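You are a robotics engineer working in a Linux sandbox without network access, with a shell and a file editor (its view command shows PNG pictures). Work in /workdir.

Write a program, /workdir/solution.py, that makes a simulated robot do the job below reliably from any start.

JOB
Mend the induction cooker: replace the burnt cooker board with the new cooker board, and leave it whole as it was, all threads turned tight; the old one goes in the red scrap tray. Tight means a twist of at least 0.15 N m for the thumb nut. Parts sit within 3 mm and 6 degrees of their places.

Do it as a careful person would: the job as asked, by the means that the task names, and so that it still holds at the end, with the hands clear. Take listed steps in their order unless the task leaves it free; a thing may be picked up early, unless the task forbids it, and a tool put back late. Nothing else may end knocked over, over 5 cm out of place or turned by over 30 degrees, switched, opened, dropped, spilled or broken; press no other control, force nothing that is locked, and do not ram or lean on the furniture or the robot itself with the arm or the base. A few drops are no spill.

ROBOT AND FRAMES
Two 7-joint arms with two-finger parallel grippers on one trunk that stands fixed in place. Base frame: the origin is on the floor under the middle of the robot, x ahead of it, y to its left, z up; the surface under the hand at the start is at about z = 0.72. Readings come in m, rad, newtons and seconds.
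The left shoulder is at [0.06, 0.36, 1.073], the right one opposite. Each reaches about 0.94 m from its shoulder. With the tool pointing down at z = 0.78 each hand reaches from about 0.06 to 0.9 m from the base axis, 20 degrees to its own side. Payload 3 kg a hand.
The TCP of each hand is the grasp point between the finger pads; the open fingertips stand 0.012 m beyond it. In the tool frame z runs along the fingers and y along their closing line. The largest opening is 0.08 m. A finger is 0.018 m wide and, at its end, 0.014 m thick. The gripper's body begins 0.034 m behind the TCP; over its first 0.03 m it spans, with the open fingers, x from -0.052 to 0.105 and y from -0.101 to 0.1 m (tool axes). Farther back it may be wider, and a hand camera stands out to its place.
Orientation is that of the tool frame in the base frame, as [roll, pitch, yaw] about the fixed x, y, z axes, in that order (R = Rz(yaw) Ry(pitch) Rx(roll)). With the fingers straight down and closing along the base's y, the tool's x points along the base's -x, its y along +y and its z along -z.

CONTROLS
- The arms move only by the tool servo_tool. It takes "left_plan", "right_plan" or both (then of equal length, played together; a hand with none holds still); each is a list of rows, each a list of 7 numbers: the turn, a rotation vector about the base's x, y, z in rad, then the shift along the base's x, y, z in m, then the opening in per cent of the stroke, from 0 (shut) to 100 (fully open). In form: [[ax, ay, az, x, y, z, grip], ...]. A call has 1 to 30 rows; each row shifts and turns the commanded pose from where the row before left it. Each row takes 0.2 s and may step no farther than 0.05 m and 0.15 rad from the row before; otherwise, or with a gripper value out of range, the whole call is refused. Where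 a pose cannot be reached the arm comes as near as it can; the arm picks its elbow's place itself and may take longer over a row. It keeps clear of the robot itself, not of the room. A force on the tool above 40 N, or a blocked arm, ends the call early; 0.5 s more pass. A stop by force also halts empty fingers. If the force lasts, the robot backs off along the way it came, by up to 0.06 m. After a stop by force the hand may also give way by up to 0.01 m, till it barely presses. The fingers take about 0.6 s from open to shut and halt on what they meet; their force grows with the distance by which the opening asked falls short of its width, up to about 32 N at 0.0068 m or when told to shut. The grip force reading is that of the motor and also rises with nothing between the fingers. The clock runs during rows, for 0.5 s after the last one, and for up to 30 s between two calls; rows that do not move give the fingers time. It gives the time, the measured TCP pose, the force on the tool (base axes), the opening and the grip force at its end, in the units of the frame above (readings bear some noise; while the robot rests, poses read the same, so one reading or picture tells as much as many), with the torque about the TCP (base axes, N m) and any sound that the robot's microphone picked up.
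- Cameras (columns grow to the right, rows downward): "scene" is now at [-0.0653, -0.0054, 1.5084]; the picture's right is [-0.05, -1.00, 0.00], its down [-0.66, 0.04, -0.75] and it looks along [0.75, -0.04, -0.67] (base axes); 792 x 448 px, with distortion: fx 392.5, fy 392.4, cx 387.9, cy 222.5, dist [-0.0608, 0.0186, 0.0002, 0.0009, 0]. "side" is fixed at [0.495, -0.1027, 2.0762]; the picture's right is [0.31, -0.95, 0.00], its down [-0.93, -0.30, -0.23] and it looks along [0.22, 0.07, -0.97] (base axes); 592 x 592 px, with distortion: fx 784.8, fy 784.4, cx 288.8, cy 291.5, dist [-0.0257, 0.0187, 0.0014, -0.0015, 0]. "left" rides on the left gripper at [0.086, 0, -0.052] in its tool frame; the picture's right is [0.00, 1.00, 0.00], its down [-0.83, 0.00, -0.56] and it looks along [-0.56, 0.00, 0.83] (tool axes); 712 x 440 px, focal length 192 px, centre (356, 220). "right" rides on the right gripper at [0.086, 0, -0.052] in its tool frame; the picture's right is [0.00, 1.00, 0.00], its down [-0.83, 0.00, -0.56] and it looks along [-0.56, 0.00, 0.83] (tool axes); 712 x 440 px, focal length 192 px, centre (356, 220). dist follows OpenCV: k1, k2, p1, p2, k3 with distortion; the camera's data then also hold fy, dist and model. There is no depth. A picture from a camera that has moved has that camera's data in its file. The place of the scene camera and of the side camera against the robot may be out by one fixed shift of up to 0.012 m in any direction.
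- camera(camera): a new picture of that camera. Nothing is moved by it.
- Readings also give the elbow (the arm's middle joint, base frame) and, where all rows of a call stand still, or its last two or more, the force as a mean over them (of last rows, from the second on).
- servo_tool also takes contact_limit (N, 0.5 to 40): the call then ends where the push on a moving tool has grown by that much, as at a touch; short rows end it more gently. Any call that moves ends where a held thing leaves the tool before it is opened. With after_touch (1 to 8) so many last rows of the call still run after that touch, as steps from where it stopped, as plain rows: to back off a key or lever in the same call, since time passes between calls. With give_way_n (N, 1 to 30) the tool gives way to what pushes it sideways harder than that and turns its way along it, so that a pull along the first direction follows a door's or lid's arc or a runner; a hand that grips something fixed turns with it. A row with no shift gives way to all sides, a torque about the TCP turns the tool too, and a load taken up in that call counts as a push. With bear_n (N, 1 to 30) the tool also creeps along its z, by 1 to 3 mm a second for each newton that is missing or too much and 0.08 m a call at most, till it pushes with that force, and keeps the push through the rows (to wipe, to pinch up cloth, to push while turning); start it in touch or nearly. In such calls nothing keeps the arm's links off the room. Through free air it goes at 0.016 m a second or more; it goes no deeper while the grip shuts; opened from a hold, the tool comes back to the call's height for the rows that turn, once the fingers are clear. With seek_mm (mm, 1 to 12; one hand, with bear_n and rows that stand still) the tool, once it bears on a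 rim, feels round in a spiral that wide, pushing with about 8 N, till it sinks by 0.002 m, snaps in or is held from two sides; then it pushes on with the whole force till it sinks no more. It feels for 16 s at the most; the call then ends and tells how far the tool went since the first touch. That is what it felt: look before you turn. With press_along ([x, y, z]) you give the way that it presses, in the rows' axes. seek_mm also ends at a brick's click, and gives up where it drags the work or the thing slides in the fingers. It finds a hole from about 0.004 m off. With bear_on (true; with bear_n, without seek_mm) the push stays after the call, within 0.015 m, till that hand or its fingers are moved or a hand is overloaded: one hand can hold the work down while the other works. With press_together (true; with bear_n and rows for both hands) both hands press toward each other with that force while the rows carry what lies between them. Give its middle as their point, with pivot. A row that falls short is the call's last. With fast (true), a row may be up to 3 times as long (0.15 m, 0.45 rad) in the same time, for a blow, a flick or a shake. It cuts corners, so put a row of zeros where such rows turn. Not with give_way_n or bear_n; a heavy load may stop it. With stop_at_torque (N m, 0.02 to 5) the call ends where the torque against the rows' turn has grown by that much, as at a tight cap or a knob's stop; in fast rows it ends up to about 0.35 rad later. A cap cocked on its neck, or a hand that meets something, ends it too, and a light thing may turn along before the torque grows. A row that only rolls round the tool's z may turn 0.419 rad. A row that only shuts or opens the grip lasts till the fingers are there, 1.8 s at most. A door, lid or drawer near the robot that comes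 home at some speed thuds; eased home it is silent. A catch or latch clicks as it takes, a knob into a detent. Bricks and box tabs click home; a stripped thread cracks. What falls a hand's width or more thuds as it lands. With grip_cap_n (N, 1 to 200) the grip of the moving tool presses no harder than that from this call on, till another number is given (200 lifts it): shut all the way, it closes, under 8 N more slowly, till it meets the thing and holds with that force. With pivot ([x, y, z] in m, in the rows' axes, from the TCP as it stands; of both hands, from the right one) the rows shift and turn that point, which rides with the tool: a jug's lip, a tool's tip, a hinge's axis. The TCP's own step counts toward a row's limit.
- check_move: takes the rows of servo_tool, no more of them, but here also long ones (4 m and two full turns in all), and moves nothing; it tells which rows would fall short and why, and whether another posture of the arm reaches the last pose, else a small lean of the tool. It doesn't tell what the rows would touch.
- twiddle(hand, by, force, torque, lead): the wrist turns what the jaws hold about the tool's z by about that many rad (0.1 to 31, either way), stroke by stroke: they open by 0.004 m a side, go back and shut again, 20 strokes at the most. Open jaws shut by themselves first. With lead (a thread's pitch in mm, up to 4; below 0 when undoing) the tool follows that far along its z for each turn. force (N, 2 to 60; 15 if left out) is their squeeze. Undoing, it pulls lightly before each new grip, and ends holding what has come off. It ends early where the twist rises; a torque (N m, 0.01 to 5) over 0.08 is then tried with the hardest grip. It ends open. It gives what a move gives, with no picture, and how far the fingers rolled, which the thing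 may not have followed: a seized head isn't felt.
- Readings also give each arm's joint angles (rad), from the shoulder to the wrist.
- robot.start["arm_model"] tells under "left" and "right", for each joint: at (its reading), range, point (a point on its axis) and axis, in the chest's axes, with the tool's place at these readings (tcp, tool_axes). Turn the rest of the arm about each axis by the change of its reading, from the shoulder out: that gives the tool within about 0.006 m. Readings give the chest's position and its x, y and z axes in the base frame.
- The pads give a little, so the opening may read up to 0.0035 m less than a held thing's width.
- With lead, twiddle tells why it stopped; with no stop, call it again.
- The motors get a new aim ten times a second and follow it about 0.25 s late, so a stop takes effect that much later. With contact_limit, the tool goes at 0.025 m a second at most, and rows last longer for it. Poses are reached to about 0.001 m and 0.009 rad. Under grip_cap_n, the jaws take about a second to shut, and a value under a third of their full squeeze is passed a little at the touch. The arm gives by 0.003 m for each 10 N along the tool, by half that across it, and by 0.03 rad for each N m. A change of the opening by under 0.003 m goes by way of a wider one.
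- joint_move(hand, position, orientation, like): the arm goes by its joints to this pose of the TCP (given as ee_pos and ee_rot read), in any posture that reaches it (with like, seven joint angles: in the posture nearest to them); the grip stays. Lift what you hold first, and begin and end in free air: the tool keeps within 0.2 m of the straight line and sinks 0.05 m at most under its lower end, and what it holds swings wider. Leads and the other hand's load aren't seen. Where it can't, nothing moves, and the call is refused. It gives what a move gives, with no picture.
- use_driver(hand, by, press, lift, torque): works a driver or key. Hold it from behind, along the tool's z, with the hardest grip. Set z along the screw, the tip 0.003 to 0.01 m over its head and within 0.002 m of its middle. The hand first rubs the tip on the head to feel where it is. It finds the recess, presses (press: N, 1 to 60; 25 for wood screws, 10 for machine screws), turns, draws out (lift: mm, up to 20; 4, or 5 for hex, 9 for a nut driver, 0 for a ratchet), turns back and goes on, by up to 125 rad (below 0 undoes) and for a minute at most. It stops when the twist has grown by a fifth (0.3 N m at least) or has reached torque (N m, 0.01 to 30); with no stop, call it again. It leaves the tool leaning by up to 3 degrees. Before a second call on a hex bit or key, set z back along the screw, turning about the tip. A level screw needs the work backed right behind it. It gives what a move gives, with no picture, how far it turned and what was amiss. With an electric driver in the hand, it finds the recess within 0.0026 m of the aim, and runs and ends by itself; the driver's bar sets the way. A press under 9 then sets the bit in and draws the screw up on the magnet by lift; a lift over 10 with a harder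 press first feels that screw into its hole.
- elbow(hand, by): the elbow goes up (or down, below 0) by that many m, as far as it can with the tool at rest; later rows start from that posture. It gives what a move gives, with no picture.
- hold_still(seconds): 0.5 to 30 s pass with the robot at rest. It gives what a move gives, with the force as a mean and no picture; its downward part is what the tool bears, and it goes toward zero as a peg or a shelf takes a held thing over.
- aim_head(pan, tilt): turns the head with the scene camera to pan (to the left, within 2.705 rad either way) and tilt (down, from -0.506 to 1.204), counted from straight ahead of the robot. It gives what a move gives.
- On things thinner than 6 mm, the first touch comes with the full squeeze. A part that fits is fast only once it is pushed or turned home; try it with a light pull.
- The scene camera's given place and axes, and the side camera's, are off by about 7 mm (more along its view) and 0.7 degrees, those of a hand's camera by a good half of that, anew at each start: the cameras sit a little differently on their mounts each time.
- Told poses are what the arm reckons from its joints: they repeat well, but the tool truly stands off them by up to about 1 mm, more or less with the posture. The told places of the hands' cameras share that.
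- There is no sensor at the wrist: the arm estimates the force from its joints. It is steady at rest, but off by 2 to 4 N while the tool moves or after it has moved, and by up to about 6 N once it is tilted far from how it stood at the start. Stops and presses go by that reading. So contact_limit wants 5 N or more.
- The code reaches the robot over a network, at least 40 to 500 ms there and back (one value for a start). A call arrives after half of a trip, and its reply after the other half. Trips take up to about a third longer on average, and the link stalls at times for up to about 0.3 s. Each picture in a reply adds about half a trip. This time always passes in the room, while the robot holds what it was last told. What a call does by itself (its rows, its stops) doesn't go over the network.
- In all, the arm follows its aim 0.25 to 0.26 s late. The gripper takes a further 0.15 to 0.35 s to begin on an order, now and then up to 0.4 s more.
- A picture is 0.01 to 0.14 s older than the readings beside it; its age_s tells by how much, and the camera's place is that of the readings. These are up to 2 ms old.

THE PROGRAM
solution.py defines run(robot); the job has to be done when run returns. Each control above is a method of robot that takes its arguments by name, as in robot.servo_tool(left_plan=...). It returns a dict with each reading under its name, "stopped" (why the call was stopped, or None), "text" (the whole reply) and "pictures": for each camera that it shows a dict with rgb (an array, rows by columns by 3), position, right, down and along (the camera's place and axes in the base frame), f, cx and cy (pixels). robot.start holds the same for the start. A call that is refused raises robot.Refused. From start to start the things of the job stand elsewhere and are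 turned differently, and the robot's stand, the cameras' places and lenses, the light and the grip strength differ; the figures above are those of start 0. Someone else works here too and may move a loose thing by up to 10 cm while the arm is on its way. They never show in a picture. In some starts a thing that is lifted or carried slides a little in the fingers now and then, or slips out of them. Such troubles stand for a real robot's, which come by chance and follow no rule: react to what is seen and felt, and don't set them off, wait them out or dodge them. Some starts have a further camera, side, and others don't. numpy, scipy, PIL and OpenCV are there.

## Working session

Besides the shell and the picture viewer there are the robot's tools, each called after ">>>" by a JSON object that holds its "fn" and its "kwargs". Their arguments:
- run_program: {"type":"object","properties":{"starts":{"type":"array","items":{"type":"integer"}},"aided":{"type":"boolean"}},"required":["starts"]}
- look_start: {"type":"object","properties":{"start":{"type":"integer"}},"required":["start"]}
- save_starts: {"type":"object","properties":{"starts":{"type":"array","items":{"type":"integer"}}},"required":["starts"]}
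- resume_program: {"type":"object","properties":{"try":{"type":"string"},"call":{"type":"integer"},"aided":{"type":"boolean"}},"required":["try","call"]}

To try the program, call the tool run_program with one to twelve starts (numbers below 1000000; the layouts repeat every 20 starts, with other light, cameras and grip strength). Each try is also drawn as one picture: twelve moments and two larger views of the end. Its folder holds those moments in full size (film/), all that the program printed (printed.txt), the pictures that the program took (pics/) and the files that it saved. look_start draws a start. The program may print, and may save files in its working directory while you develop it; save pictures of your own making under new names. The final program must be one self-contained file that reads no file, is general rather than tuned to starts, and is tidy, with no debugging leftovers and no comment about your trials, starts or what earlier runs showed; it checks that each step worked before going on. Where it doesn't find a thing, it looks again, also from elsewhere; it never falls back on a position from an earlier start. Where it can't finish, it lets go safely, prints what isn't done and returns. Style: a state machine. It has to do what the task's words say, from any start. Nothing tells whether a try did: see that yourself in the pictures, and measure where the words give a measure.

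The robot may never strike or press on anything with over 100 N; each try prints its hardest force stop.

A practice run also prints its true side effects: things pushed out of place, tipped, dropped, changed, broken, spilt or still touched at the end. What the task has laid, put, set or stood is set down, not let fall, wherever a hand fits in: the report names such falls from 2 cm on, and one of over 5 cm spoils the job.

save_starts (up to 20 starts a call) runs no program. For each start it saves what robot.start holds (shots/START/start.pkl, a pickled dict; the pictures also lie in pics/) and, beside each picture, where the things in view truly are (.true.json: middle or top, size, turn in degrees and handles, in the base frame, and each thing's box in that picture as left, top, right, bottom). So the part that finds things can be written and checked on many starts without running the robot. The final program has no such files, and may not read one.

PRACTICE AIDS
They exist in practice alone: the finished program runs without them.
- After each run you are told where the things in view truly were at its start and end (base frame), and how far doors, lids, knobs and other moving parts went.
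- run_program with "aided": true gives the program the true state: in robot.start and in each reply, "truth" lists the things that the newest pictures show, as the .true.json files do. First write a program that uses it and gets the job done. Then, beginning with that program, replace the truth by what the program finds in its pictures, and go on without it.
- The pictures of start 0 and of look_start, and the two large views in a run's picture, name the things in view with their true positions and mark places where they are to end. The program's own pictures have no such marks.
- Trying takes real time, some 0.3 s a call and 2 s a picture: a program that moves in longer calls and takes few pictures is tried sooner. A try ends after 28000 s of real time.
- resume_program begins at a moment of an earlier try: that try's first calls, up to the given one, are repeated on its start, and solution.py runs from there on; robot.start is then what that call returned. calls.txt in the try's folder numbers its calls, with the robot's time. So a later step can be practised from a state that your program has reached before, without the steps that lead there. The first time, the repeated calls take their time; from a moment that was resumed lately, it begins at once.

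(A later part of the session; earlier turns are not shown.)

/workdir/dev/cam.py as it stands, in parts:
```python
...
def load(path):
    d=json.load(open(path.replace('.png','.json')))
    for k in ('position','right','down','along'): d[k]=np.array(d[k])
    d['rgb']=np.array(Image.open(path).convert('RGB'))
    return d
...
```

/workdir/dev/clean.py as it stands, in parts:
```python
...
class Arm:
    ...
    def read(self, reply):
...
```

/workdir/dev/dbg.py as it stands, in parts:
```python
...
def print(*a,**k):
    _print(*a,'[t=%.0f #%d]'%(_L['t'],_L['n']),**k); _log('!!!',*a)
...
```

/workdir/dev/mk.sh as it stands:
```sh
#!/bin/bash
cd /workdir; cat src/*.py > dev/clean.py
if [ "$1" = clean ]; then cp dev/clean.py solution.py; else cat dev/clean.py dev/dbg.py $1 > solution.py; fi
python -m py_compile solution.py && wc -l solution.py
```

```bash
cd /workdir && cat src/e_part.py
```

```text
# ------------------------------------------------------------------- parts

TABLE = 0.72
TABLE_TOP = np.insert(GRID[::4, ::4].reshape(-1, 2), 2, TABLE, axis=1)
LIKELY, SURE = 0.5, 0.72  # shares of a part's visible edges that are found
ANY_WAY = (10 * MM, 10 * MM, 10 * MM, 0.1, 0.1, 0.1)  # how far a pose may be off
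ON_TABLE = (10 * MM, 10 * MM, 0.5 * MM, 0.002, 0.002, 0.1)
ALONG_AXIS = (0.2 * MM, 0.2 * MM, 5 * MM, 0, 0, 0)
NEAR = 0.22  # from the hand; farther off, things are easily mistaken


def is_copper(r, g, b):
    return (r > 1.5 * g) & (g > 1.15 * b)


def is_green(r, g, b):
    return (g > 1.25 * r) & (g > 1.25 * b)


def is_red(r, g, b):
    return (r > 1.65 * g) & (b > 0.87 * g)


def is_brown(r, g, b):
    return (r > 0.95 * g) & (r < 1.8 * g) & (g > 1.4 * b)


def is_brass(r, g, b):
    return is_brown(r, g, b) & (r < 1.55 * g)


def with_levelled(pose):
    """The pose and, if it leans only a little, the same one set level."""
    return [pose, level(*pose[:3, 3], heading(pose))] if 0.02 < tilt(pose) < 0.2 else [pose]


class Status(Enum):
    LOST = "has to be looked for"
    BURIED = "cannot be got at till more is taken out of the cooker"
    STRAY = "lies where it is in the way"
    LOOSE = "lies apart"
    HELD = "is in a hand"
    MOUNTED = "is in its seat"
    TIGHT = "is screwed down"
    SCRAPPED = "lies in the tray"


class Part:
    """A thing of the job: how it looks, how it is gripped and where it was last seen."""

    spread, likely = ANY_WAY, LIKELY
    heights = (5 * MM, 35 * MM)  # above the table, at which it is looked for
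    look_alikes = (math.pi,)  # turns after which it looks much the same
    give = 3 * MM  # by which the grip may turn out narrower than planned

    def __init__(self, parts, name, shape, has_colour, seat=None):
        self.parts, self.name, self.shape, self.has_colour, self.seat = parts, name, shape, has_colour, seat
        self.status, self.pose, self.in_hand, self.hunch = Status.LOST, None, None, None
        parts.append(self)

    @property
    def place(self):
        return self.pose[:3, 3]

    @property
    def is_mounted(self):
        return self.status in (Status.MOUNTED, Status.TIGHT)

    @property
    def is_known(self):
        return self.status not in (Status.LOST, Status.BURIED)

    @property
    def neighbours(self):
        return [part for part in self.parts if part is not self and part.is_known]

    @property
    def others(self):
        return [(part.shape, part.pose) for part in self.neighbours]

    def underside(self, pose):
        return carry(pose, self.shape.edges[:, :3])[:, 2].min()

    def footprint(self, pose, margin=0.0):
        """Which points of GRID are under the part, or within the margin of it."""
        cells = (carry(pose, self.shape.edges[:, :3])[:, :2] - GRID[0, 0]) / CELL
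        outline, mask = cv2.convexHull(np.int32(cells[:, ::-1])), np.zeros(GRID.shape[:2], np.uint8)
        cv2.fillConvexPoly(mask, outline, 1)
        return cv2.polylines(mask, [outline], True, 1, 1 + 2 * round(margin / CELL)) > 0

    def is_in_range(self, point, view):
        """Only a first, rough sight of a part may be from afar."""
        return self.pose is None or gap(point, view.tool[:3, 3]) < NEAR + self.radius / 4

    def may_be(self, pose, views):
        """False out of range, seen edge-on, down in the table, or where a part of its kind is known to be."""
        eye = carry(inverse(pose), views[-1].pose[:3, 3])
        unlikely = eye[2] < 0.35 * np.linalg.norm(eye) or self.underside(pose) < TABLE - 12 * MM
        taken = any(type(part) is type(self) and np.linalg.norm(part.place - pose[:3, 3]) < self.radius
                    for part in self.neighbours)
        return self.pose is None or self.is_in_range(pose[:3, 3], views[-1]) and not unlikely and not taken

    def covered(self, pose):
        """The share of the part's edges that would be in the table, or in or under another part."""
        points = carry(pose, self.shape.edges[:, :3])
        inside = points[:, 2] < TABLE - 2 * MM
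        for shape, other in self.others:
            inside |= shape.hides(carry(inverse(other), points), UP)
        return inside.mean()

    def best_fit(self, views, guesses, spread=None, best=(None, 0.0)):
        """The pose, refined from one of the guesses, with the greatest share of edges; and that share."""
        fits = [refine(views, self.shape, guess, spread or self.spread, self.others) for guess in guesses]
        return max([best] + [fit for fit in fits if self.may_be(fit[0], views)], key=lambda fit: fit[1])

    def accept(self, fit, least=LIKELY):
        if fit[1] > least:
            self.pose = fit[0]
        return fit[1] > least

    def guesses_near(self, views, pose):
        poses = [nudged(pose, (0, 0, dz * self.spread[2], 0, 0, yaw))
                 for dz in (-0.6, 0, 0.6) for yaw in (-0.1, -0.05, 0, 0.05, 0.1)]
        return search(views, self.shape, poses, square(12 * MM, 1.5 * MM), 1.5 * MM, self.others)[:2]

    def track(self, view):
        """Takes the pose from a picture, near the last one; tells whether the part was recognised."""
        fit = self.best_fit([view], with_levelled(self.pose))
        if fit[1] < SURE:
            fit = self.best_fit([view], self.guesses_near([view], self.pose), best=fit)
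        return self.accept(fit, self.likely)

    def fit_in_hand(self, view):
        """It may have slid down in the fingers."""
        pose = view.tool @ self.in_hand
        fit = self.best_fit([view], with_levelled(pose))
        for drop in (0, 12 * MM):
            if fit[1] < SURE:
                fit = self.best_fit([view], self.guesses_near([view], raised(pose, -drop)), best=fit)
        return fit

    def level_poses(self, view):
        """Rough poses: around the last place, then at patches of the part's colour."""
        areas = [] if self.pose is None else [((*self.place[:2], TABLE + self.heights[0]), 0.11)]
        for z in np.add(TABLE, self.heights):
            patches = [patch for patch in view.patches(self.has_colour, z + 12 * MM) if self.is_in_range(patch, view)]
            areas += [((*patch, z), 0.048) for patch in patches[:4]]
        for point, radius in areas:
            poses = [level(*point, yaw) for yaw in np.radians(range(-180, 180, 8))]
            yield from search([view], self.shape, poses, square(radius, 6 * MM), 6 * MM, self.others)[:2]

    def tilted_poses(self, views, pose):
        """Rough poses for a part that has come to rest on the edge of something."""
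        leans = [(x, y) for x, y, _ in square(0.6, 0.15) if math.hypot(x, y) < 0.62]
        poses = [frame(rotation((*lean, 0)), (*pose[:2, 3], TABLE)) @ level(0, 0, 0, heading(pose) + yaw)
                 for lean in leans for yaw in (-0.12, 0, 0.12)]
        shifts = np.vstack([square(24 * MM, 4 * MM) + UP * z * MM for z in range(5, 55, 8)])
        return search(views, self.shape, poses, shifts, 4 * MM, self.others)[:4]

    def find(self, views, least):
        """Looks for the part all over the pictures; tells whether it was recognised."""
        may_lean = self.spread is ANY_WAY
        fits = [self.best_fit(views, [self.hunch] * (len(views) > 1 and self.hunch is not None))]

        def try_out(rough_poses):
            for rough in rough_poses:
                fits.append(self.best_fit(views, [rough] + self.guesses_near(views, rough)))
                fits.sort(key=lambda fit: -fit[1])
                if fits[0][1] > SURE:
                    break

        try_out(self.level_poses(views[-1]))
        tried = []
        while may_lean and len(views) > 1 and len(tried) < 3 and fits[0][1] < SURE - 0.1 * len(tried):
            fresh = [pose for pose in [fit[0] for fit in fits] + [self.pose]
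                     if pose is not None and all(gap(pose[:3, 3], place) > 12 * MM for place in tried)]
            if not fresh:
                break
            tried.append(fresh[0][:3, 3])
            try_out(self.tilted_poses(views, fresh[0]))
        best, before = fits[0], 0.0
        while best[1] > before + 0.02:
            pose, before = best
            variants = [pose @ turned(UP * yaw) for yaw in self.look_alikes]
            if may_lean:
                variants += [pose @ turned(lean) for lean in square(0.1, 0.1)]
                variants += [level(*shift) @ pose for shift in 4 * MM * np.vstack([np.eye(3), -np.eye(3)])]
            best = self.best_fit(views, variants, best=best)
        self.hunch = best[0]
        return self.accept(best, least)

    def fits_seat(self, error):
        """Whether a pose, given in the frame of the seat, is that of a mounted part."""
        return np.linalg.norm(error[:3, 3]) < 2.5 * MM and np.linalg.norm(rotation_vector(error[:3, :3])) < 0.035

    def holds(self):
        """The poses of the tool, in the part's frame, with which the part can be put in its seat."""
        return [pose_of((0, 0, self.grip_height, turn, 0, 0)) for turn in self.grip_turns]

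    def makeshift_holds(self):
        """Tool poses and widths that serve only to lay the part down anew."""
        return []

    def obstacles(self, place):
        """Points on the table and on the other things that a hand at the place might meet."""
        points = np.vstack([TABLE_TOP] + [carry(pose, shape.tops) for shape, pose in self.others])
        return points[np.linalg.norm(points[:, :2] - place[:2], axis=1) < 0.16]

    def lying(self):
        """How the held part can be laid on a level plane through the origin."""
        return np.eye(4)


class Cooker(Part):
    radius, spread, heights = 0.18, ON_TABLE, (0.0,)
    look_alikes = (math.pi / 2, math.pi, -math.pi / 2)


class WholeCooker(Cooker):
    """As it appears to a camera whose mount is not yet known."""

    spread, heights = ANY_WAY, (-7 * MM, 7 * MM)


class Tray(Part):
    radius, spread, heights = 0.125, ON_TABLE, (0.0,)


class Coil(Part):
    radius, width, grip_height = 0.11, 25.5 * MM, 21.5 * MM
    grip_turns = (0.0, math.pi / 2, -math.pi / 2, math.pi)
    look_alikes = np.radians(range(60, 360, 60))
    entry = 17 * MM


class Board(Part):
    radius, width, grip_height = 0.085, 40 * MM, 20 * MM
    grip_turns = (math.pi / 2, -math.pi / 2)
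    entry = 14 * MM

    def may_be(self, pose, views):
        """The two boards are told apart by their colour."""
        green = max(view.share_of(is_green, carry(pose, square(45 * MM, 9 * MM))) for view in views) > 0.1
        own_colour = green == (self.has_colour is is_green)
        return own_colour and super().may_be(pose, views) and self.covered(raised(pose, 10 * MM)) < 0.4

    def makeshift_holds(self):
        """By any two sides of the heat sink, higher up, and with the tool more upright than the board."""
        for higher, share in product((3 * MM, 7 * MM), (1, 0.5, 0)):
            for turn, width in zip((*self.grip_turns, 0, math.pi), (self.width, self.width, 51 * MM, 51 * MM)):
                aim = aim_of(self.pose @ pose_of((0, 0, self.grip_height + higher, turn, 0, 0)), 0)
                tool = pose_of(np.r_[aim[:4], share * aim[4:]])
                if abs(tool[:3, 1] @ self.pose[:3, 2]) < 0.15:
                    yield tool, width


class Nut(Part):
    radius, width, grip_height = 0.011, 21 * MM, 16.5 * MM
    grip_turns = np.radians(range(0, 360, 15))
    middle, give = UP * 10 * MM, 12 * MM
    pitches = np.radians([-24, 45])  # of the tool, with which the hand stays off the table

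    @property
    def spread(self):
        lean = 0.05 if tilt(self.pose) > 0.01 else 0
        return 10 * MM, 10 * MM, 0.5 * MM, lean, lean, lean

    @property
    def likely(self):
        """On its side, it shows fewer of its edges."""
        return LIKELY - 0.1 * (tilt(self.pose) > 0.5)

    def may_be(self, pose, views):
        """False where it does not look like brass, or would be inside something else."""
        brass = [view.share_of(is_brass, carry(pose, self.middle + square(6 * MM, 3 * MM))) > 0.25 for view in views]
        own_colour = len(views) == 1 or sum(brass) > 1
        return own_colour and self.is_in_range(pose[:3, 3], views[-1]) and self.covered(pose) < 0.2

    def guesses_near(self, views, pose):
        return search(views, self.shape, [pose], square(12 * MM, MM), MM, self.others)

    def fit_in_hand(self, view):
        """The fingers centre it between them; it can only slide down."""
        pose = view.tool @ level(0, -carry(self.in_hand, UP * 7.3 * MM)[1], 0) @ self.in_hand
        return self.best_fit([view], [raised(pose, -drop * MM) for drop in (0, 3, 6)], ALONG_AXIS)

    def brass_lumps(self, views):
        """Points that several views show in brass, the nearest to the last place first."""
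        heights = TABLE + np.arange(7, 65, 6) * MM
        both = [np.float32(sum(view.cells(is_brass, z) for view in views) > 1) for z in heights]
        lumps = np.array([cv2.GaussianBlur(cells, (0, 0), 2.5) - 0.5 * cv2.GaussianBlur(cells, (0, 0), 7)
                          for cells in both])
        peaks = np.argwhere((lumps > 0.2) & (lumps == ndimage.maximum_filter(lumps, (3, 11, 11))))
        points = [np.r_[GRID[row, column], heights[layer]] for layer, row, column in peaks]
        return sorted((p for p in points if self.is_in_range(p, views[-1])), key=lambda p: gap(p, self.place))[:16]

    def is_doubtful(self, pose, views):
        """True on another part far from the last place, and where something yellow would look the same."""
        points = carry(pose, self.middle + square(6 * MM, 6 * MM))
        if gap(pose[:3, 3], self.place) > 0.12:
            if any(shape.hides(carry(inverse(other), points), -UP).any() for shape, other in self.others):
                return True
        shares = [max((shape.yellow.hides(carry(inverse(other), 2 * points - eye), carry(inverse(other), eye)).mean()
                       for shape, other in self.others if shape.yellow), default=0)
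                  for eye in (view.pose[:3, 3] for view in views)]
        return sum(share < 0.5 for share in shares) < 2

    def find(self, views, least):
        """It may lie any way up, and it is too small to be placed from one picture."""
        attitudes = [rotation(UP * yaw) @ rotation((0, angle, 0))
                     for angle in np.radians([0, 25, 52, 90, 125, 155, 180])
                     for yaw in np.linspace(0, math.tau, 1 + int(15 * math.sin(angle)), endpoint=False)]
        shifts = np.vstack([square(8 * MM, 2 * MM) + UP * dz * MM for dz in (-6, -3, 0, 3, 6)])
        best = None, 0.0
        for point in self.brass_lumps(views):
            poses = [frame(axes, point - axes @ self.middle) for axes in attitudes]
            fit = self.best_fit(views, search(views, self.shape, poses, shifts, 1.5 * MM, self.others)[:5], ANY_WAY)
            if fit[1] > best[1] and (fit[1] > SURE + 0.06 or not self.is_doubtful(fit[0], views)):
                best = fit
            if best[1] > SURE:
                break
        if best[1] > LIKELY and tilt(best[0]) < 0.15:
            best = self.best_fit(views, [level(*best[0][:3, 3])], (*ANY_WAY[:3], 0, 0, 0))
        return self.accept(best, least + 0.05)

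    def fits_seat(self, error):
        return math.hypot(*error[:2, 3]) < 3 * MM and -2 * MM < error[2, 3] < 9 * MM and tilt(error) < 0.2

    def makeshift_holds(self):
        """By the rim, so that pitching the tool will right it; failing that, from any side."""
        axis, middle = self.pose[:3, 2], carry(self.pose, self.middle)
        yaw, flat = math.atan2(-axis[1], -axis[0]), abs(axis[2]) > 0.9
        turns = sorted(self.grip_turns, key=lambda turn: abs(math.sin(2 * turn)) + 0.1 * abs(math.sin(turn)))
        ways = [(turn, max(self.pitches[0], -tilt(self.pose))) for turn in (turns if flat else (0,))]
        for turn, pitch in ways + [(turn, 0) for turn in turns]:
            tool = pose_of((*middle, yaw + turn, 0, 0)) @ turned((0, pitch, 0))
            across = carry(inverse(tool) @ self.pose, self.shape.edges[:, :3])[:, 1]
            for aside in (0, -3, 3, -6, 6):
                for back in (6.5, 9, 12) if flat else (6.5, 9):
                    yield tool @ level(aside * MM, (across.min() + across.max()) / 2, -back * MM), np.ptp(across) - MM

    def lying(self):
        """As nearly upright as the hand can lay it, and leaning, if at all, toward -x."""
        x, _, z = self.in_hand[:3, 2]
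        pitch = np.clip(math.atan2(x, -z) * math.hypot(x, z), *self.pitches)
        pose = frame(FINGERS_DOWN @ rotation((0, pitch, 0)) @ self.in_hand[:3, :3], (0, 0, 0))
        if tilt(pose) < 0.03:
            return np.eye(4)
        return level(0, 0, -self.underside(pose), -math.atan2(-pose[1, 2], -pose[0, 2])) @ pose
```

```bash
cd /workdir && cat src/a_geometry.py src/d_vision.py src/c_parts.py
```

```text
"""Mends the induction cooker: swaps its burnt board for the new one.

The parts are found by fitting models of their edges to the pictures of the hand cameras.
The state machine, Job, keeps a status for each part and always takes the first step that
is still open, so a part that slips or is moved is simply looked for and fetched again.
Lengths are in metres and angles in radians; a pose is a 4 x 4 matrix in the base frame.
"""
import math
from collections import Counter
from contextlib import suppress
from enum import Enum
from functools import cached_property
from itertools import product

import cv2
import numpy as np
from scipy import ndimage
from scipy.spatial.transform import Rotation

MM = 0.001
UP = np.array([0.0, 0.0, 1.0])
FINGERS_DOWN = np.diag([-1.0, 1.0, -1.0])


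# ---------------------------------------------------------------- geometry

def rotation(vector):
    return cv2.Rodrigues(np.asarray(vector, float))[0]


def rotation_vector(matrix):
    return Rotation.from_matrix(matrix).as_rotvec()


def wrap(angle):
    return (angle + math.pi) % math.tau - math.pi


def frame(axes, origin):
    pose = np.eye(4)
    pose[:3, :3], pose[:3, 3] = axes, origin
    return pose


def level(x, y, z, yaw=0.0):
    return frame(rotation(UP * yaw), (x, y, z))


def nudged(pose, step):
    """The pose after a shift (first three numbers) and a turn about its own origin (last three)."""
    return frame(rotation(step[3:6]) @ pose[:3, :3], pose[:3, 3] + step[:3])


def turned(vector):
    return frame(rotation(vector), (0, 0, 0))


def inverse(pose):
    return frame(pose[:3, :3].T, -pose[:3, :3].T @ pose[:3, 3])


def carry(pose, points):
    return np.asarray(points, float) @ pose[:3, :3].T + pose[:3, 3]


def heading(pose):
    return math.atan2(pose[1, 0] - pose[0, 1], pose[0, 0] + pose[1, 1])


def tilt(pose):
    return math.acos(np.clip(pose[2, 2], -1, 1))


def raised(pose, height):
    return level(0, 0, height) @ pose


def pose_of(aim):
    """The tool pose of an aim: x, y, z, a yaw that is not wrapped, and a lean about x and y."""
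    return frame(rotation((aim[4], aim[5], 0)) @ rotation(UP * aim[3]) @ FINGERS_DOWN, aim[:3])


def aim_of(pose, near_yaw):
    axis = np.cross(-UP, pose[:3, 2])
    lean = axis / np.sinc(math.asin(min(1.0, np.linalg.norm(axis))) / math.pi)
    yaw = heading(rotation(-lean) @ pose[:3, :3] @ FINGERS_DOWN)
    return np.r_[pose[:3, 3], near_yaw + wrap(yaw - near_yaw), lean[:2]]


def gap(a, b):
    """Distance between two points, seen from above."""
    return math.hypot(a[0] - b[0], a[1] - b[1])


# ------------------------------------------------------------------ vision

HAND_CAMERA = frame(np.column_stack([(0, 1, 0), (-0.8269, 0, -0.5624), (-0.5624, 0, 0.8269)]), (0.0865, 0, -0.0517))
CELL = 2 * MM
GRID = np.dstack(np.meshgrid(np.arange(0.4, 1.06, CELL), np.arange(-0.75, 0.75, CELL), indexing="ij"))


class View:
    """A picture of a hand camera, with the poses of camera and tool, and with the hand masked out."""

    def __init__(self, picture, mount, opening):
        axes = np.column_stack([picture[name] for name in ("right", "down", "along")])
        self.told = frame(Rotation.from_matrix(axes).as_matrix(), picture["position"])
        self.pose, self.tool = self.told @ mount, self.told @ inverse(HAND_CAMERA)
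        self.focal = np.array([picture["f"], picture.get("fy", picture["f"])], float)
        self.centre = np.array([picture["cx"], picture["cy"]], float)
        rgb = np.asarray(picture["rgb"], np.float32)
        if any(picture.get("dist", ())):
            lens = np.column_stack([np.diag([*self.focal, 0])[:, :2], [*self.centre, 1]])
            rgb = cv2.undistort(rgb, lens, np.array(picture["dist"], float))
        self.rgb = cv2.GaussianBlur(rgb, (0, 0), 0.6)
        self.clear = np.zeros(rgb.shape[:2], np.uint8)
        self.clear[4:-4, 4:-4] = 1
        for corners in hand_blocks(opening):
            outline = cv2.convexHull(np.int32(self.project(carry(self.tool, corners))))
            cv2.fillConvexPoly(self.clear, outline, 0)
            cv2.polylines(self.clear, [outline], True, 0, 5)

    def pixels(self, local):
        depth = np.maximum(local[..., 2], 0.005)
        return np.stack([self.centre[i] + self.focal[i] * local[..., i] / depth for i in (0, 1)], axis=-1)

    def project(self, points):
        return self.pixels(carry(inverse(self.pose), points))

    def colours(self, pixels, image=None):
        """Interpolated values at a two-dimensional array of pixel places."""
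        image = self.rgb if image is None else image
        return cv2.remap(image, np.float32(pixels), None, cv2.INTER_LINEAR)

    def shows(self, pixels):
        return cv2.remap(self.clear, np.float32(pixels), None, cv2.INTER_NEAREST) > 0

    def from_above(self, z):
        """The colours at the points of GRID on a level plane, and which of them are in view."""
        points = np.dstack([GRID, np.full(GRID.shape[:2], z)])
        pixels = self.project(points)
        return self.colours(pixels), self.shows(pixels) & ((points - self.pose[:3, 3]) @ self.pose[:3, 2] > 0.02)

    def cells(self, has_colour, z):
        """Which points of GRID, on a level plane, are seen in a colour."""
        colours, shown = self.from_above(z)
        mask = np.uint8(has_colour(*np.moveaxis(colours + 4.0, 2, 0)) & shown)
        return cv2.morphologyEx(mask, cv2.MORPH_CLOSE, np.ones((3, 3), np.uint8))

    def patches(self, has_colour, z):
        """The middles of the patches of a colour on a level plane, the largest first."""
        mask = cv2.morphologyEx(self.cells(has_colour, z), cv2.MORPH_CLOSE, np.ones((9, 9), np.uint8))
        _, _, sizes, middles = cv2.connectedComponentsWithStats(mask)
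        areas = sizes[:, cv2.CC_STAT_AREA] * CELL ** 2
        return [GRID[0, 0] + CELL * middles[i, ::-1] for i in np.argsort(-areas) if i and areas[i] > 0.001]

    def share_of(self, has_colour, points):
        return has_colour(*(self.colours(self.project(points)[None])[0] + 4.0).T).mean()

    def edges(self, shape, pose, others=()):
        """The visible edge points of a part, with their pixels, outward normals and colours."""
        eye = carry(inverse(pose), self.pose[:3, 3])
        top, foot, along, outward, colour = np.split(shape.edges, 5, axis=1)
        points = np.where(((eye - top) * outward).sum(1, keepdims=True) > 0, foot, top)
        world = carry(pose, points)
        pixels = self.project(world)
        tangent = self.project(carry(pose, points + 0.2 * MM * along)) - pixels
        normal = tangent[:, ::-1] * (1, -1) / (np.linalg.norm(tangent, axis=1, keepdims=True) + 1e-9)
        aside = self.project(carry(pose, points + 0.2 * MM * outward)) - pixels
        normal *= np.sign((normal * aside).sum(1, keepdims=True))
        seen = ~shape.hides(points, eye) & ((world - self.pose[:3, 3]) @ self.pose[:3, 2] > 0.015)
        seen &= self.shows(pixels[None])[0]
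        for other, other_pose in others:
            back = inverse(other_pose)
            seen &= ~other.hides(carry(back, world), carry(back, self.pose[:3, 3]))
        return points[seen], pixels[seen], normal[seen], colour[seen]

    def match(self, shape, pose, reach, others=()):
        """Where each visible edge point is found along its normal, within `reach` pixels."""
        points, pixels, normal, colour = self.edges(shape, pose, others)
        if not len(points):
            return points, pixels, normal, np.zeros(0)
        steps = np.arange(-reach - 1.5, reach + 1.6, 0.5)
        profile = self.colours(pixels[:, None] + steps[:, None] * normal[:, None])
        slope = excess(profile[:, :-4], profile[:, 4:], colour[:, None])
        contrast = (slope / (profile[:, 2:-2] @ BRIGHT + 25.0))[:, 1:-1]
        before, middle, after = slope[:, :-2], slope[:, 1:-1], slope[:, 2:]
        offsets = steps[3:-3]
        merit = np.sqrt(np.clip(contrast, 0, 0.6)) * np.exp(-0.5 * (offsets / reach) ** 2)
        best = np.argmax(merit * (middle >= before) * (middle > after), axis=1)
        pick = np.arange(len(best)), best
        bend = np.minimum(before[pick] - 2 * middle[pick] + after[pick], -1e-6)
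        offset = offsets[best] + 0.25 * np.clip((before[pick] - after[pick]) / bend, -1, 1)
        is_peak = (middle[pick] >= before[pick]) & (middle[pick] > after[pick])
        weight = is_peak * np.clip((contrast[pick] - 0.03) / 0.12, 0, 1)
        return points, pixels + offset[:, None] * normal, normal, weight


def adjust(place, spread, reaches):
    """Finds the parameters for which shapes agree best with the edges in their views.

    place(parameters) lists (view, camera pose, shape, part pose, other parts);
    spread is how far each parameter may be from zero. Returns the parameters and, for
    each entry, how many edge points were in view and how many of them agree.
    """
    spread = np.asarray(spread, float)
    free = np.flatnonzero(spread)
    values = np.zeros(len(spread))

    def misses(trial):
        return np.concatenate([((view.pixels(carry(inverse(camera) @ pose, points)) - found) * normal).sum(1)
                               for (view, camera, _, pose, _), (points, found, normal, _)
                               in zip(place(trial), matches)])

    for reach in reaches:
        matches = []
        for view, camera, shape, pose, others in place(values):
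            view.pose = camera
            matches.append(view.match(shape, pose, reach, others))
        strength = np.concatenate([match[3] for match in matches])
        miss = misses(values)
        slopes = np.column_stack([(misses(values + 1e-5 * row) - miss) / 1e-5 for row in np.eye(len(values))[free]])
        step = np.zeros(len(free))
        for _ in range(6):
            weight = strength / (1 + ((miss + slopes @ step) / (0.3 * reach)) ** 2) ** 1.5
            system = slopes.T @ (slopes * weight[:, None]) + np.diag(spread[free] ** -2)
            step = -np.linalg.solve(system, slopes.T @ (weight * miss) + values[free] / spread[free] ** 2)
        values[free] += step
    agree = strength * (np.abs(misses(values)) < 0.9)
    ends = np.cumsum([len(match[3]) for match in matches])[:-1]
    return values, np.array([(len(part), part.sum()) for part in np.split(agree, ends)])


def refine(views, shape, pose, spread, others=(), reaches=(5, 4, 3, 2, 2, 1.5)):
    """The pose of a part near the given one, and the share of its edges that bear it out."""
    def place(step):
        return [(view, view.pose, shape, nudged(pose, step), others) for view in views]

    step, counts = adjust(place, spread, reaches)
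    seen, agree = counts.sum(0)
    return nudged(pose, step), agree / max(seen, 0.15 * len(shape.edges) * len(views))


def square(radius, step):
    """Level shifts that fill a square."""
    line = np.arange(-round(radius / step), round(radius / step) + 1) * step
    return np.array([(x, y, 0.0) for x in line for y in line])


def search(views, shape, poses, shifts, step, others=()):
    """Each pose with the shift that puts most contrast on its edges, the best poses first.

    `step` is how far off the best of these may still be.
    """
    scores = np.zeros((len(poses), len(shifts)))
    for view in views:
        scale = view.focal[0] * step / np.linalg.norm(poses[0][:3, 3] + shifts.mean(0) - view.pose[:3, 3])
        soft = cv2.GaussianBlur(view.rgb, (0, 0), max(0.5, 0.5 * scale))
        for score, pose in zip(scores, poses):
            points, _, normal, colour = view.edges(shape, pose, others)
            if len(points) > 0.1 * len(shape.edges):
                pixels = view.project(carry(pose, points) + shifts[:, None])
                inner, outer = (view.colours(pixels + side * max(1.0, scale) * normal, soft) for side in (-1, 1))
                contrast = excess(inner, outer, colour) / ((inner + outer) @ np.float32(BRIGHT / 2) + 25.0)
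                score += (np.clip(contrast, -0.1, 0.3) * view.shows(pixels)).mean(1)
    return [level(*shifts[scores[i].argmax()]) @ poses[i] for i in np.argsort(-scores.max(1))]

# All parts have x away from the robot and z up when they are in their places.
STUDS = np.array([(63.2, -79, 0), (-82.1, 0, 0), (63.2, 79, 0)]) * MM
NUT_SEATS = STUDS + UP * 44 * MM
COIL_SEAT = np.array([12, 0, 38]) * MM
BOARD_SEAT = np.array([70, 0, 10]) * MM
COOKER_HALF = np.array([135, 120]) * MM
FRONT_WALL = np.array([-133.5, 0, 0]) * MM
TRAY_ROOM = np.array([68, 82]) * MM  # to either side of its middle, for the board


def cooker_shape():
    shape = Shape()
    shape.rectangle((-135.3, 135.3), (-120.3, 120.3), 30, BRIGHT, step=8, corner=20)
    shape.rectangle((-132.2, 132.2), (-117.1, 117.1), 30, DARK, step=8, corner=17)
    for sign in (-1, 1):
        shape.box(sorted((sign * 132.6, sign * 134.6)), (-110, 110), (0, 29.5))
        shape.box((-125, 125), sorted((sign * 117.6, sign * 119.6)), (0, 29.5))
    for x, y in ((132, 107), (128, 113), (122, 117)):  # rounded corners
        for signs in ((1, 1), (1, -1), (-1, 1), (-1, -1)):
            shape.cylinder(x * signs[0], y * signs[1], 1, (0, 29.5))
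    shape.box((-128, 128), (-113, 113), (0, 6))
    shape.circle(-45.1, 60.1, 25.6, 40, DARK, drop=18.6, step=5)  # fan
    shape.circle(-45.1, 60.1, 25.1, 11.1, BRIGHT)
    shape.cylinder(-45.1, 60.1, 39, (7, 24.5))
    for y in -36.1 - 7.01 * np.arange(10):  # vent slots
        for sign in (-1, 1):
            shape.line((-45.1 + 25 * sign, y - 1, 7.1), (-45.1 + 25 * sign, y + 1, 7.1), (sign, 0, 0), DARK)
            shape.line((-66, y + 1.45 * sign, 7.1), (-24, y + 1.45 * sign, 7.1), (0, sign, 0), DARK, step=20)
    shape.rectangle((-126, -104.4), (-94.9, 94.9), 15.5, YELLOW, step=7)  # control strip
    shape.rectangle((-122.9, -109.5), (-18, 18), 21.3, DARK, drop=5.8)
    shape.box((-122.4, -110), (-17.5, 17.5), (15, 20.8))
    shape.yellow_box((-125.5, -105), (-94.5, 94.5), (7, 15))
    for x, y, _ in STUDS / MM:
        shape.cylinder(x, y, 7, (0, 38))
        shape.cylinder(x, y, 2.5, (38, 51))
    return shape


def coil_shape():
    shape = Shape()
    shape.circle(0, 0, 7.2, 72.8, COPPER, step=8)
    shape.circle(0, 0, 4, 76.9, DARK, drop=2.7, step=8)
    for angle in np.radians(range(30, 360, 60)):  # spokes
        along, across = rotation(UP * angle).T[:2]
        for sign in (-1, 1):
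            start = sign * 1.7 * across + 8.7 * UP
            shape.line(start + 24 * along, start + 68 * along, sign * across, -COPPER, drop=1.5, step=6)
    for x, y, _ in (STUDS - COIL_SEAT) / MM:  # lugs
        angle = math.atan2(y, x)
        along, across = rotation(UP * angle).T[:2]
        shape.circle(x, y, 6.2, 11, DARK, drop=5.3, step=2, arc=math.degrees(angle) + np.array([-120, 120]))
        shape.cylinder(x, y, 10.4, (1.5, 5.7))
        for sign in (-1, 1):
            start = sign * 8.6 * across + 6.2 * UP
            shape.line(start + 78 * along, start + 86 * along, sign * across, DARK, drop=5.3, step=3)
    for y in (-35, 35):  # ends of the leads
        shape.cylinder(99, y, 4, (1, 4))
    for radius, top in ((76, 3.5), (72, 6.7), (13, 21)):
        shape.cylinder(0, 0, radius, (1.8, top))
    return shape


def nut_shape():
    shape = Shape()
    for z, radius in ((14.9, 11.3), (5.6, 11.3), (0.2, 7.3)):
        shape.circle(0, 0, z, radius, BRASS, step=2.5)
    for z in (15, 0):
        shape.circle(0, 0, z, 3.0, DARK, step=1)
    shape.cylinder(0, 0, 10.8, (6, 14.6))
    shape.cylinder(0, 0, 6.8, (0.4, 6))
    return shape


def board_shape(colour):
    shape = Shape()
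    shape.rectangle((-50.3, 50.3), (-65.4, 65.4), 1.7, colour, corner=2)
    shape.rectangle((10.6, 38.7), (43.1, 56.9), 22.5, DARK, drop=20.8, step=3)  # black capacitor
    if colour is GREEN:  # the holes and the yellow capacitor do not stand out on brown
        shape.rectangle((-31.2, -5.3), (-58.6, -45.9), 17.7, COPPER, drop=16, step=3)
        for x, y in ((22, -56.2), (-41.1, 56.2)):
            shape.circle(x, y, 1.7, 2.7, colour, step=2, hole=True)
    for x in 4.78 * np.arange(-4, 5):  # fins of the heat sink
        for sign in (-1, 1):
            shape.line((x + 1.1 * sign, -24, 24.2), (x + 1.1 * sign, 24, 24.2), (sign, 0, 0), BRIGHT, step=24)
            shape.line((x - 0.5, 25.4 * sign, 24.2), (x + 0.5, 25.4 * sign, 24.2), (0, sign, 0), BRIGHT)
    shape.box((-49.5, 49.5), (-64.5, 64.5), (0, 1.2))
    shape.box((-20, 20), (-26, 26), (0, 23.7))
    shape.yellow_box((-30.7, -5.8), (-58.1, -46.4), (0, 17.2))
    shape.box((11.1, 38.2), (43.6, 56.4), (0, 22))
    for x, y, radius, top in ((41, -35, 3, 28), (41, 35, 3, 28), (-12, 51, 11, 9),
                              (-40, -37, 4, 12), (-40, -48, 4, 12)):
        shape.cylinder(x, y, radius, (0, top))
    return shape


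def tray_shape():
    shape = Shape()
    shape.rectangle((-80, 80), (-100, 100), 22, RED, corner=15)
    for sign in (-1, 1):
        shape.box(sorted((sign * 77, sign * 79)), (-90, 90), (0, 21))
        shape.box((-70, 70), sorted((sign * 97, sign * 99)), (0, 21))
    return shape


def whole_shape():
    """The cooker with its coil and nuts in place."""
    shape = cooker_shape()
    shape.include(coil_shape(), COIL_SEAT)
    for seat in NUT_SEATS:
        shape.include(nut_shape(), seat)
    return shape


def hand_blocks(opening):
    """Corners of the convex blocks that cover the gripper, in the tool frame."""
    blocks = [[(x, y, z) for x in (-50, 25) for y in (-100, 100) for z in (-60, -37)]]
    for sign in (-1, 1):
        inner = opening / 2 / MM
        blocks.append([(x, sign * (inner + y), z) for x in (-8.5, 8.5) for y in (0.5, 14) for z in (-6, 10)])
        blocks.append([(x, sign * (inner + y), z) for x in (-9, 10)
                       for y, z in ((9, -5), (14, -5), (16, -38), (31, -38), (31, -27))])
    return [np.array(block) * MM for block in blocks]


def hand_meets(points, tool, width, opening):
    """Whether the hand, coming along its z to the tool pose and closing to the width, runs into one of the points."""
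    x, y, z = carry(inverse(tool), points).T / MM
    fingers = (np.abs(x) < 10.5) & (np.abs(y) > width / 2 / MM)
    fingers &= z < np.interp(np.abs(y) - opening / 2 / MM, (15.5, 16, 32, 33), (13, -4, -26, -1000))
    return np.any(fingers | (x > -53) & (x < 106) & (np.abs(y) < 102) & (z < -33))
```

```bash
cd /workdir && ls runs/033_start302 && ls runs/033_start302/pics | head -20 && ls runs/033_start302/pics | wc -l && cat runs/033_start302/printed.txt && sed -n 295,350p runs/033_start302/calls.txt | cut -c1-200; cat dev/dbg.py; cat dev/resume.py
```

```text
calls.txt
film
film.png
pics
printed.txt
solution.py
000_left.json
000_left.png
000_right.json
000_right.png
000_scene.json
000_scene.png
000_side.json
000_side.png
005_right.json
005_right.png
007_right.json
007_right.png
010_right.json
010_right.png
012_right.json
012_right.png
016_right.json
016_right.png
018_right.json
018_right.png
658
While trying to put the new board in its seat: the new board does not go into its seat
While trying to put the new board in its seat: the new board does not go into its seat
While trying to put the new board in its seat: the new board does not go into its seat
While trying to put the new board in its seat: the new board does not go into its seat
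While trying to put the new board in its seat: the new board does not go into its seat
While trying to put the new board in its seat: the new board does not go into its seat
While trying to put the new board in its seat: the new board does not go into its seat
While trying to put the new board in its seat: the new board does not go into its seat
While trying to put the new board in its seat: the new board does not go into its seat
Not done: put the new board in its seat; put the coil in its seat; set the left thumb nut on its thread; turn the left thumb nut tight; set the front thumb nut on its thread; turn the front thumb nut tight; set the right thumb nut on its thread; turn the right thumb nut tight
295 530.8 s elbow
296 530.8 s camera
297 531.6 s servo_tool
298 533.8 s servo_tool
299 534.9 s servo_tool
300 537.1 s servo_tool
301 537.1 s camera
302 541.9 s servo_tool
303 542.0 s camera
304 542.8 s servo_tool
305 545.7 s servo_tool
306 545.8 s camera
307 546.6 s servo_tool
308 546.6 s camera
309 547.7 s servo_tool
310 547.7 s camera
311 548.5 s servo_tool
312 548.6 s camera
313 549.4 s servo_tool
314 549.4 s camera
315 554.9 s servo_tool
316 556.5 s servo_tool
317 556.5 s camera
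318 557.5 s servo_tool
319 557.6 s camera
320 558.4 s servo_tool
321 558.5 s camera
322 559.3 s servo_tool
323 559.3 s camera
324 560.1 s servo_tool
325 560.2 s camera
326 561.0 s servo_tool
327 561.0 s camera
328 566.3 s servo_tool
329 567.8 s servo_tool
330 567.9 s camera
331 568.9 s servo_tool
332 569.0 s camera
333 569.8 s servo_tool
334 569.8 s camera
335 570.7 s servo_tool
336 570.7 s camera
337 571.5 s servo_tool
338 571.6 s camera
339 577.2 s servo_tool
340 578.8 s servo_tool
341 578.8 s camera
342 579.8 s servo_tool
343 579.9 s camera
344 585.4 s servo_tool
345 586.9 s servo_tool
346 587.0 s camera
347 588.0 s servo_tool
348 588.0 s camera
349 588.8 s servo_tool
350 588.9 s camera


# ===== dev instrumentation =====
import pickle as _pk, time as _tm
_L={'t':0,'n':0,'truth':[],'views':[],'pic':None,'depth':0}
def _ps(P): return 'None' if P is None else '(%.1f %.1f %.1f y%.1f t%.1f)'%(*(P[:3,3]*1e3),math.degrees(heading(P)),math.degrees(tilt(P)))
_LOG=open('dbg.txt','w')
def _log(*a): _print('%6.1f #%d'%(_L['t'],_L['n']),*a,file=_LOG,flush=True)
class _R:
    def __init__(s,r): s.r=r; s.start=r.start; s.Refused=r.Refused
    def __getattr__(s,k):
        def f(**kw):
            r=getattr(s.r,k)(**kw); _L['n']+=1
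            if 't' in r: _L['t']=r['t']
            if k=='camera': _L['truth']=r.get('truth',[]); _L['pic']=_L['n']
            else:
                h='left' if 'left_plan' in kw else 'right'
                ex=[l for l in r['text'].split('\n') if l and not l.startswith(('left','right','chest','head','t:','stops so far'))]
                _log('   .',h[0],len(kw.get(h+'_plan',[])),[round(x*1e3,1) for x in r[h+'_ee_pos']],'F',r[h+'_force'],'Tz',r[h+'_ft_torque'][2],'w',r[h+'_gripper_width'],*[e[:150] for e in ex])
            return r
        return f
_TN={'cooker':'opened induction cooker','tray':'red scrap tray','coil':'heating coil','burnt board':'burnt cooker board','new board':'new cooker board'}
def _truth(part):
    c=[t for t in _L['truth'] if t['name']==_TN.get(part.name,'thumb nut')]
    if not c or part.pose is None: return ''
    t=min(c,key=lambda t:gap(t['centre'],part.place)); return 'true(%d %d %d y%d t%d)'%(t['centre'][0]*1e3+.5,math.floor(t['centre'][1]*1e3+.5),t['foot_top_z'][0]*1e3+.5,(t['yaw']+270)%360-180,t['tilt'])
_look=Arm.look
def _lk(self):
    v=_look(self); v.n=_L['pic']; v.opening=self.width; return v
Arm.look=_lk
_bf=Part.best_fit
def _b(self,views,*a,**k):
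    _L['vs']=views; return _bf(self,views,*a,**k)
Part.best_fit=_b
_acc=Part.accept
def _a(self,fit,least=LIKELY):
    g=self.pose; ok=_acc(self,fit,least); vs=_L.get('vs',[])
    _log('  see',self.name,ok,_ps(fit[0]),'%.2f/%.2f'%(fit[1],least),[v.n for v in vs],_truth(self))
    if vs: _L['views'].append(dict(n=vs[-1].n,ns=[v.n for v in vs],part=self.name,mount=inverse(vs[-1].told)@vs[-1].pose,w=vs[-1].opening,guess=g,pose=fit[0],ok=ok,share=fit[1],others=[(p.name,p.pose) for p in self.neighbours]))
    _L['vs']=[]
    return ok
Part.accept=_a
def _fmt(r):
    if isinstance(r,np.ndarray) and r.shape==(4,4): return _ps(r)
    if isinstance(r,tuple): return ' '.join(_fmt(x) for x in r)
    if isinstance(r,(float,np.floating)): return '%.4f'%r
    return getattr(r,'name',None) or str(r)
def _wrap(cls,name):
    f=getattr(cls,name)
    def g(self,*a,**k):
        if name!='next_step': _log('>',name,*[x.name for x in a if hasattr(x,'name')])
        r=f(self,*a,**k)
        if name=='next_step': _log('=====',_fmt(r),'|',' '.join(p.status.name[:3] for p in self.parts),'drawn %.0f'%(self.drawn*1e3)); _pk.dump(_L['views'],open('views.pkl','wb'))
        elif r is not None and not isinstance(r,View): _log('<',name,_fmt(r))
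        if name=='calibrate': M=a[0].mount; _log('  mount',(M[:3,3]*1e3).round(1),(rotation_vector(M[:3,:3])*1e3).round(1))
        return r
    setattr(cls,name,g)
for _n in 'next_step locate calibrate free_spot grip_for pick line_up rest_height set_down insert centre_on let_go slide_cooker lay_down lifts_off'.split(): _wrap(Job,_n)
for _n in 'comes_free felt_twist'.split(): _wrap(Arm,_n)
_print=print
def print(*a,**k):
    _print(*a,'[t=%.0f #%d]'%(_L['t'],_L['n']),**k); _log('!!!',*a)
_HOOKS=[]
def run(robot):
    j=Job(_R(robot))
    for h in _HOOKS: h(j)
    try:
        j.run(); j.arms[0].look()
        _log('END',[(round(t['centre'][0]*1e3),round(t['centre'][1]*1e3),(t['yaw']+270)%360-180) for t in _L['truth'] if t['name']=='thumb nut'])
    finally: _pk.dump(_L['views'],open('views.pkl','wb'))
"""resume.py RUN CALL [stop-state] : builds solution.py that takes up the job's state at a ===== line."""
import sys,pickle,re,subprocess,numpy as np
name,call=sys.argv[1],int(sys.argv[2]); extra=open(sys.argv[3]).read() if len(sys.argv)>3 else ''
d='/workdir/runs/'+name; recs=pickle.load(open(d+'/views.pkl','rb'))
log=open(d+'/dbg.txt').read().split('\n')
line=[l for l in log if '=====' in l and int(l.split()[1][1:])<=call][-1]; print(line)
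st=line.split('|')[1].split(); drawn=float(st[-1])/1e3
poses={}
for r in recs:
    if r['n']<=call:
        poses.update({n:p for n,p in r['others']})
        if r['ok']: poses[r['part']]=r['pose']
exec(open('/workdir/dev/core.py').read()); R=Run(name); mounts={}
for r in recs:
    if r['n']>46 and r['n'] in R.files: mounts.setdefault('left' if 'left' in R.files[r['n']][-9:] else 'right',r['mount'].tolist())
open('/tmp/x.py','w').write(f'''
def _resume(j):
    _L['n']={call}
    P={ {n:p.tolist() for n,p in poses.items()} }; M={mounts}
    for a in j.arms: a.mount=np.array(M[a.name]); a.opening=a.width
    for p,s in zip(j.parts,{st[:8]}):
        p.status=[x for x in Status if x.name[:3]==s][0]
        if p.name in P: p.pose=np.array(P[p.name])
    j.drawn={drawn}
    for a in j.arms:
        a.bare=np.ones(GRID.shape[:2],bool)
_HOOKS.append(_resume)
'''+extra)
subprocess.run(['/workdir/dev/mk.sh','/tmp/x.py'])
```

```bash
cd /workdir && cat dev/core.py; cat runs/033_start302/pics/314_right.json; python -c "
import cv2,numpy as np
a=[cv2.imread(f'runs/033_start302/pics/{n}_right.png') for n in (301,303,314,317)]
a=[cv2.resize(x,None,fx=1.3,fy=1.3,interpolation=cv2.INTER_CUBIC) for x in a]
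cv2.imwrite('/tmp/v.png',np.vstack([np.hstack(a[:2]),np.hstack(a[2:])]))"
```

```text
import pickle, json, sys, glob, os
sys.path.insert(0,'/workdir/dev')
for f in sorted(glob.glob('/workdir/src/*.py')): exec(open(f).read())
from PIL import Image
import cam as C
np.set_printoptions(linewidth=200,suppress=True)
K=frame(Rotation.from_matrix(np.array([[0,1,0],[-0.8269,0,-0.5624],[-0.5624,0,0.8269]]).T).as_matrix(),(0.0865,0,-0.0517))
def overlay(view,items,k=2,crop=None,reach=2):
    im=cv2.resize(np.uint8(np.clip(view.rgb*1.2,0,255)),None,fx=k,fy=k,interpolation=cv2.INTER_CUBIC)
    cs,_=cv2.findContours(cv2.resize(view.clear,None,fx=k,fy=k,interpolation=cv2.INTER_NEAREST),cv2.RETR_LIST,cv2.CHAIN_APPROX_NONE); cv2.drawContours(im,cs,-1,(255,255,0),1)
    for i,(shape,pose) in enumerate(items):
        pts,found,normal,w=view.match(shape,pose,reach,items[:i]+items[i+1:])
        px=view.project(carry(pose,pts)); e=((px-found)*normal).sum(1)
        for p,ee,ww in zip(px,e,w):
            col=(0,255,0) if abs(ee)<0.7 and ww>.3 else (255,0,255) if ww>.3 else (255,0,0)
            cv2.circle(im,tuple(np.int32(((p+.5)*k-.5)*16)),16,col,-1,cv2.LINE_AA,4)
    if crop: im=im[int(crop[1]*k):int(crop[3]*k),int(crop[0]*k):int(crop[2]*k)]
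    return im
def logs(s,run='011'): return pickle.load(open(f'/workdir/runs/{run}_start{s}/log.pkl','rb'))
def tr(L,name):
    for e in L[::-1]:
        for t in e['truth']:
            if t['name']==name: return t
def ps(P): return '(%.1f %.1f %.1f | yaw %.2f tilt %.2f)'%(*(P[:3,3]*1e3),math.degrees(heading(P)),math.degrees(tilt(P)))
class Run:
    def __init__(s,name):
        s.d='/workdir/runs/'+name; s.recs=pickle.load(open(s.d+'/views.pkl','rb'))
        calls=[int(l.split()[0]) for l in open(s.d+'/calls.txt') if l[0].isdigit() and 'camera' in l]
        files=[f for f in sorted(glob.glob(s.d+'/pics/*.png'),key=lambda f:int(os.path.basename(f).split('_')[0])) if not os.path.basename(f).startswith('000')]
        s.files=dict(zip(calls,files))
    def pic(s,n):
        f=s.files[n]; p=json.load(open(f[:-4]+'.json')); p['rgb']=np.array(Image.open(f).convert('RGB')); return p
    def view(s,n):
        r=min(s.recs,key=lambda r:(s.files[r['n']][-8:]!=s.files[n][-8:],abs(r['n']-n)))
        return View(s.pic(n),r['mount'],r['w'])
    def rec(s,n,part): return [r for r in s.recs if r['n']==n and r['part']==part][-1]
{"position": [0.6877, -0.2794, 0.8225], "right": [-0.8842, 0.4671, -0.0038], "down": [0.384, 0.7315, 0.5633], "along": [0.2659, 0.4967, -0.8262], "f": 191.6, "cx": 356.0, "cy": 220.0, "age_s": 0.043}[ WARN:0@0.014] global loadsave.cpp:275 findDecoder imread_('runs/033_start302/pics/301_right.png'): can't open/read file: check file path/integrity
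[ WARN:0@0.014] global loadsave.cpp:275 findDecoder imread_('runs/033_start302/pics/303_right.png'): can't open/read file: check file path/integrity
[ WARN:0@0.025] global loadsave.cpp:275 findDecoder imread_('runs/033_start302/pics/317_right.png'): can't open/read file: check file path/integrity
Traceback (most recent call last):
  File "<string>", line 4, in <module>
    a=[cv2.resize(x,None,fx=1.3,fy=1.3,interpolation=cv2.INTER_CUBIC) for x in a]
       ~~~~~~~~~~^^^^^^^^^^^^^^^^^^^^^^^^^^^^^^^^^^^^^^^^^^^^^^^^^^^^
cv2.error: OpenCV(4.12.0) /io/opencv/modules/imgproc/src/resize.cpp:4208: error: (-215:Assertion failed) !ssize.empty() in function 'resize'
```

View /tmp/v.png

```text
The path /tmp/v.png does not exist. Please provide a valid path.
```

```bash
cd /workdir && cat > dev/replay.py <<'EOF'
exec(open('/workdir/dev/core.py').read())
class Raw:
    """a run without instrumentation"""
    def __init__(s,name):
        s.d='/workdir/runs/'+name
        s.calls=[int(l.split()[0]) for l in open(s.d+'/calls.txt') if l[0].isdigit() and 'camera' in l]
        files=[f for f in sorted(glob.glob(s.d+'/pics/*.png'),key=lambda f:int(os.path.basename(f).split('_')[0])) if not os.path.basename(f).startswith('000')]
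        s.files=dict(zip(s.calls,files))
    def pic(s,n):
        f=s.files[n]; p=json.load(open(f[:-4]+'.json')); p['rgb']=np.array(Image.open(f).convert('RGB')); return p
    def side(s,n): return 'left' if s.files[n].endswith('left.png') else 'right'
EOF
python -c "
exec(open('dev/replay.py').read())
R=Raw('033_start302'); print(len(R.calls),len(R.files)); print([(n,R.side(n)[0]) for n in R.calls[:22]])
a=[cv2.imread(R.files[n]) for n in (301,303,314,317)]
a=[cv2.resize(x,None,fx=1.3,fy=1.3,interpolation=cv2.INTER_CUBIC) for x in a]
cv2.imwrite('/tmp/v.png',np.vstack([np.hstack(a[:2]),np.hstack(a[2:])]))"
```

```text
325 325
[(4, 'r'), (6, 'r'), (8, 'r'), (10, 'r'), (13, 'r'), (15, 'r'), (17, 'r'), (19, 'l'), (21, 'l'), (23, 'l'), (26, 'l'), (29, 'l'), (31, 'l'), (33, 'l'), (35, 'l'), (37, 'l'), (39, 'l'), (42, 'r'), (44, 'r'), (55, 'r'), (57, 'r'), (59, 'r')]
```

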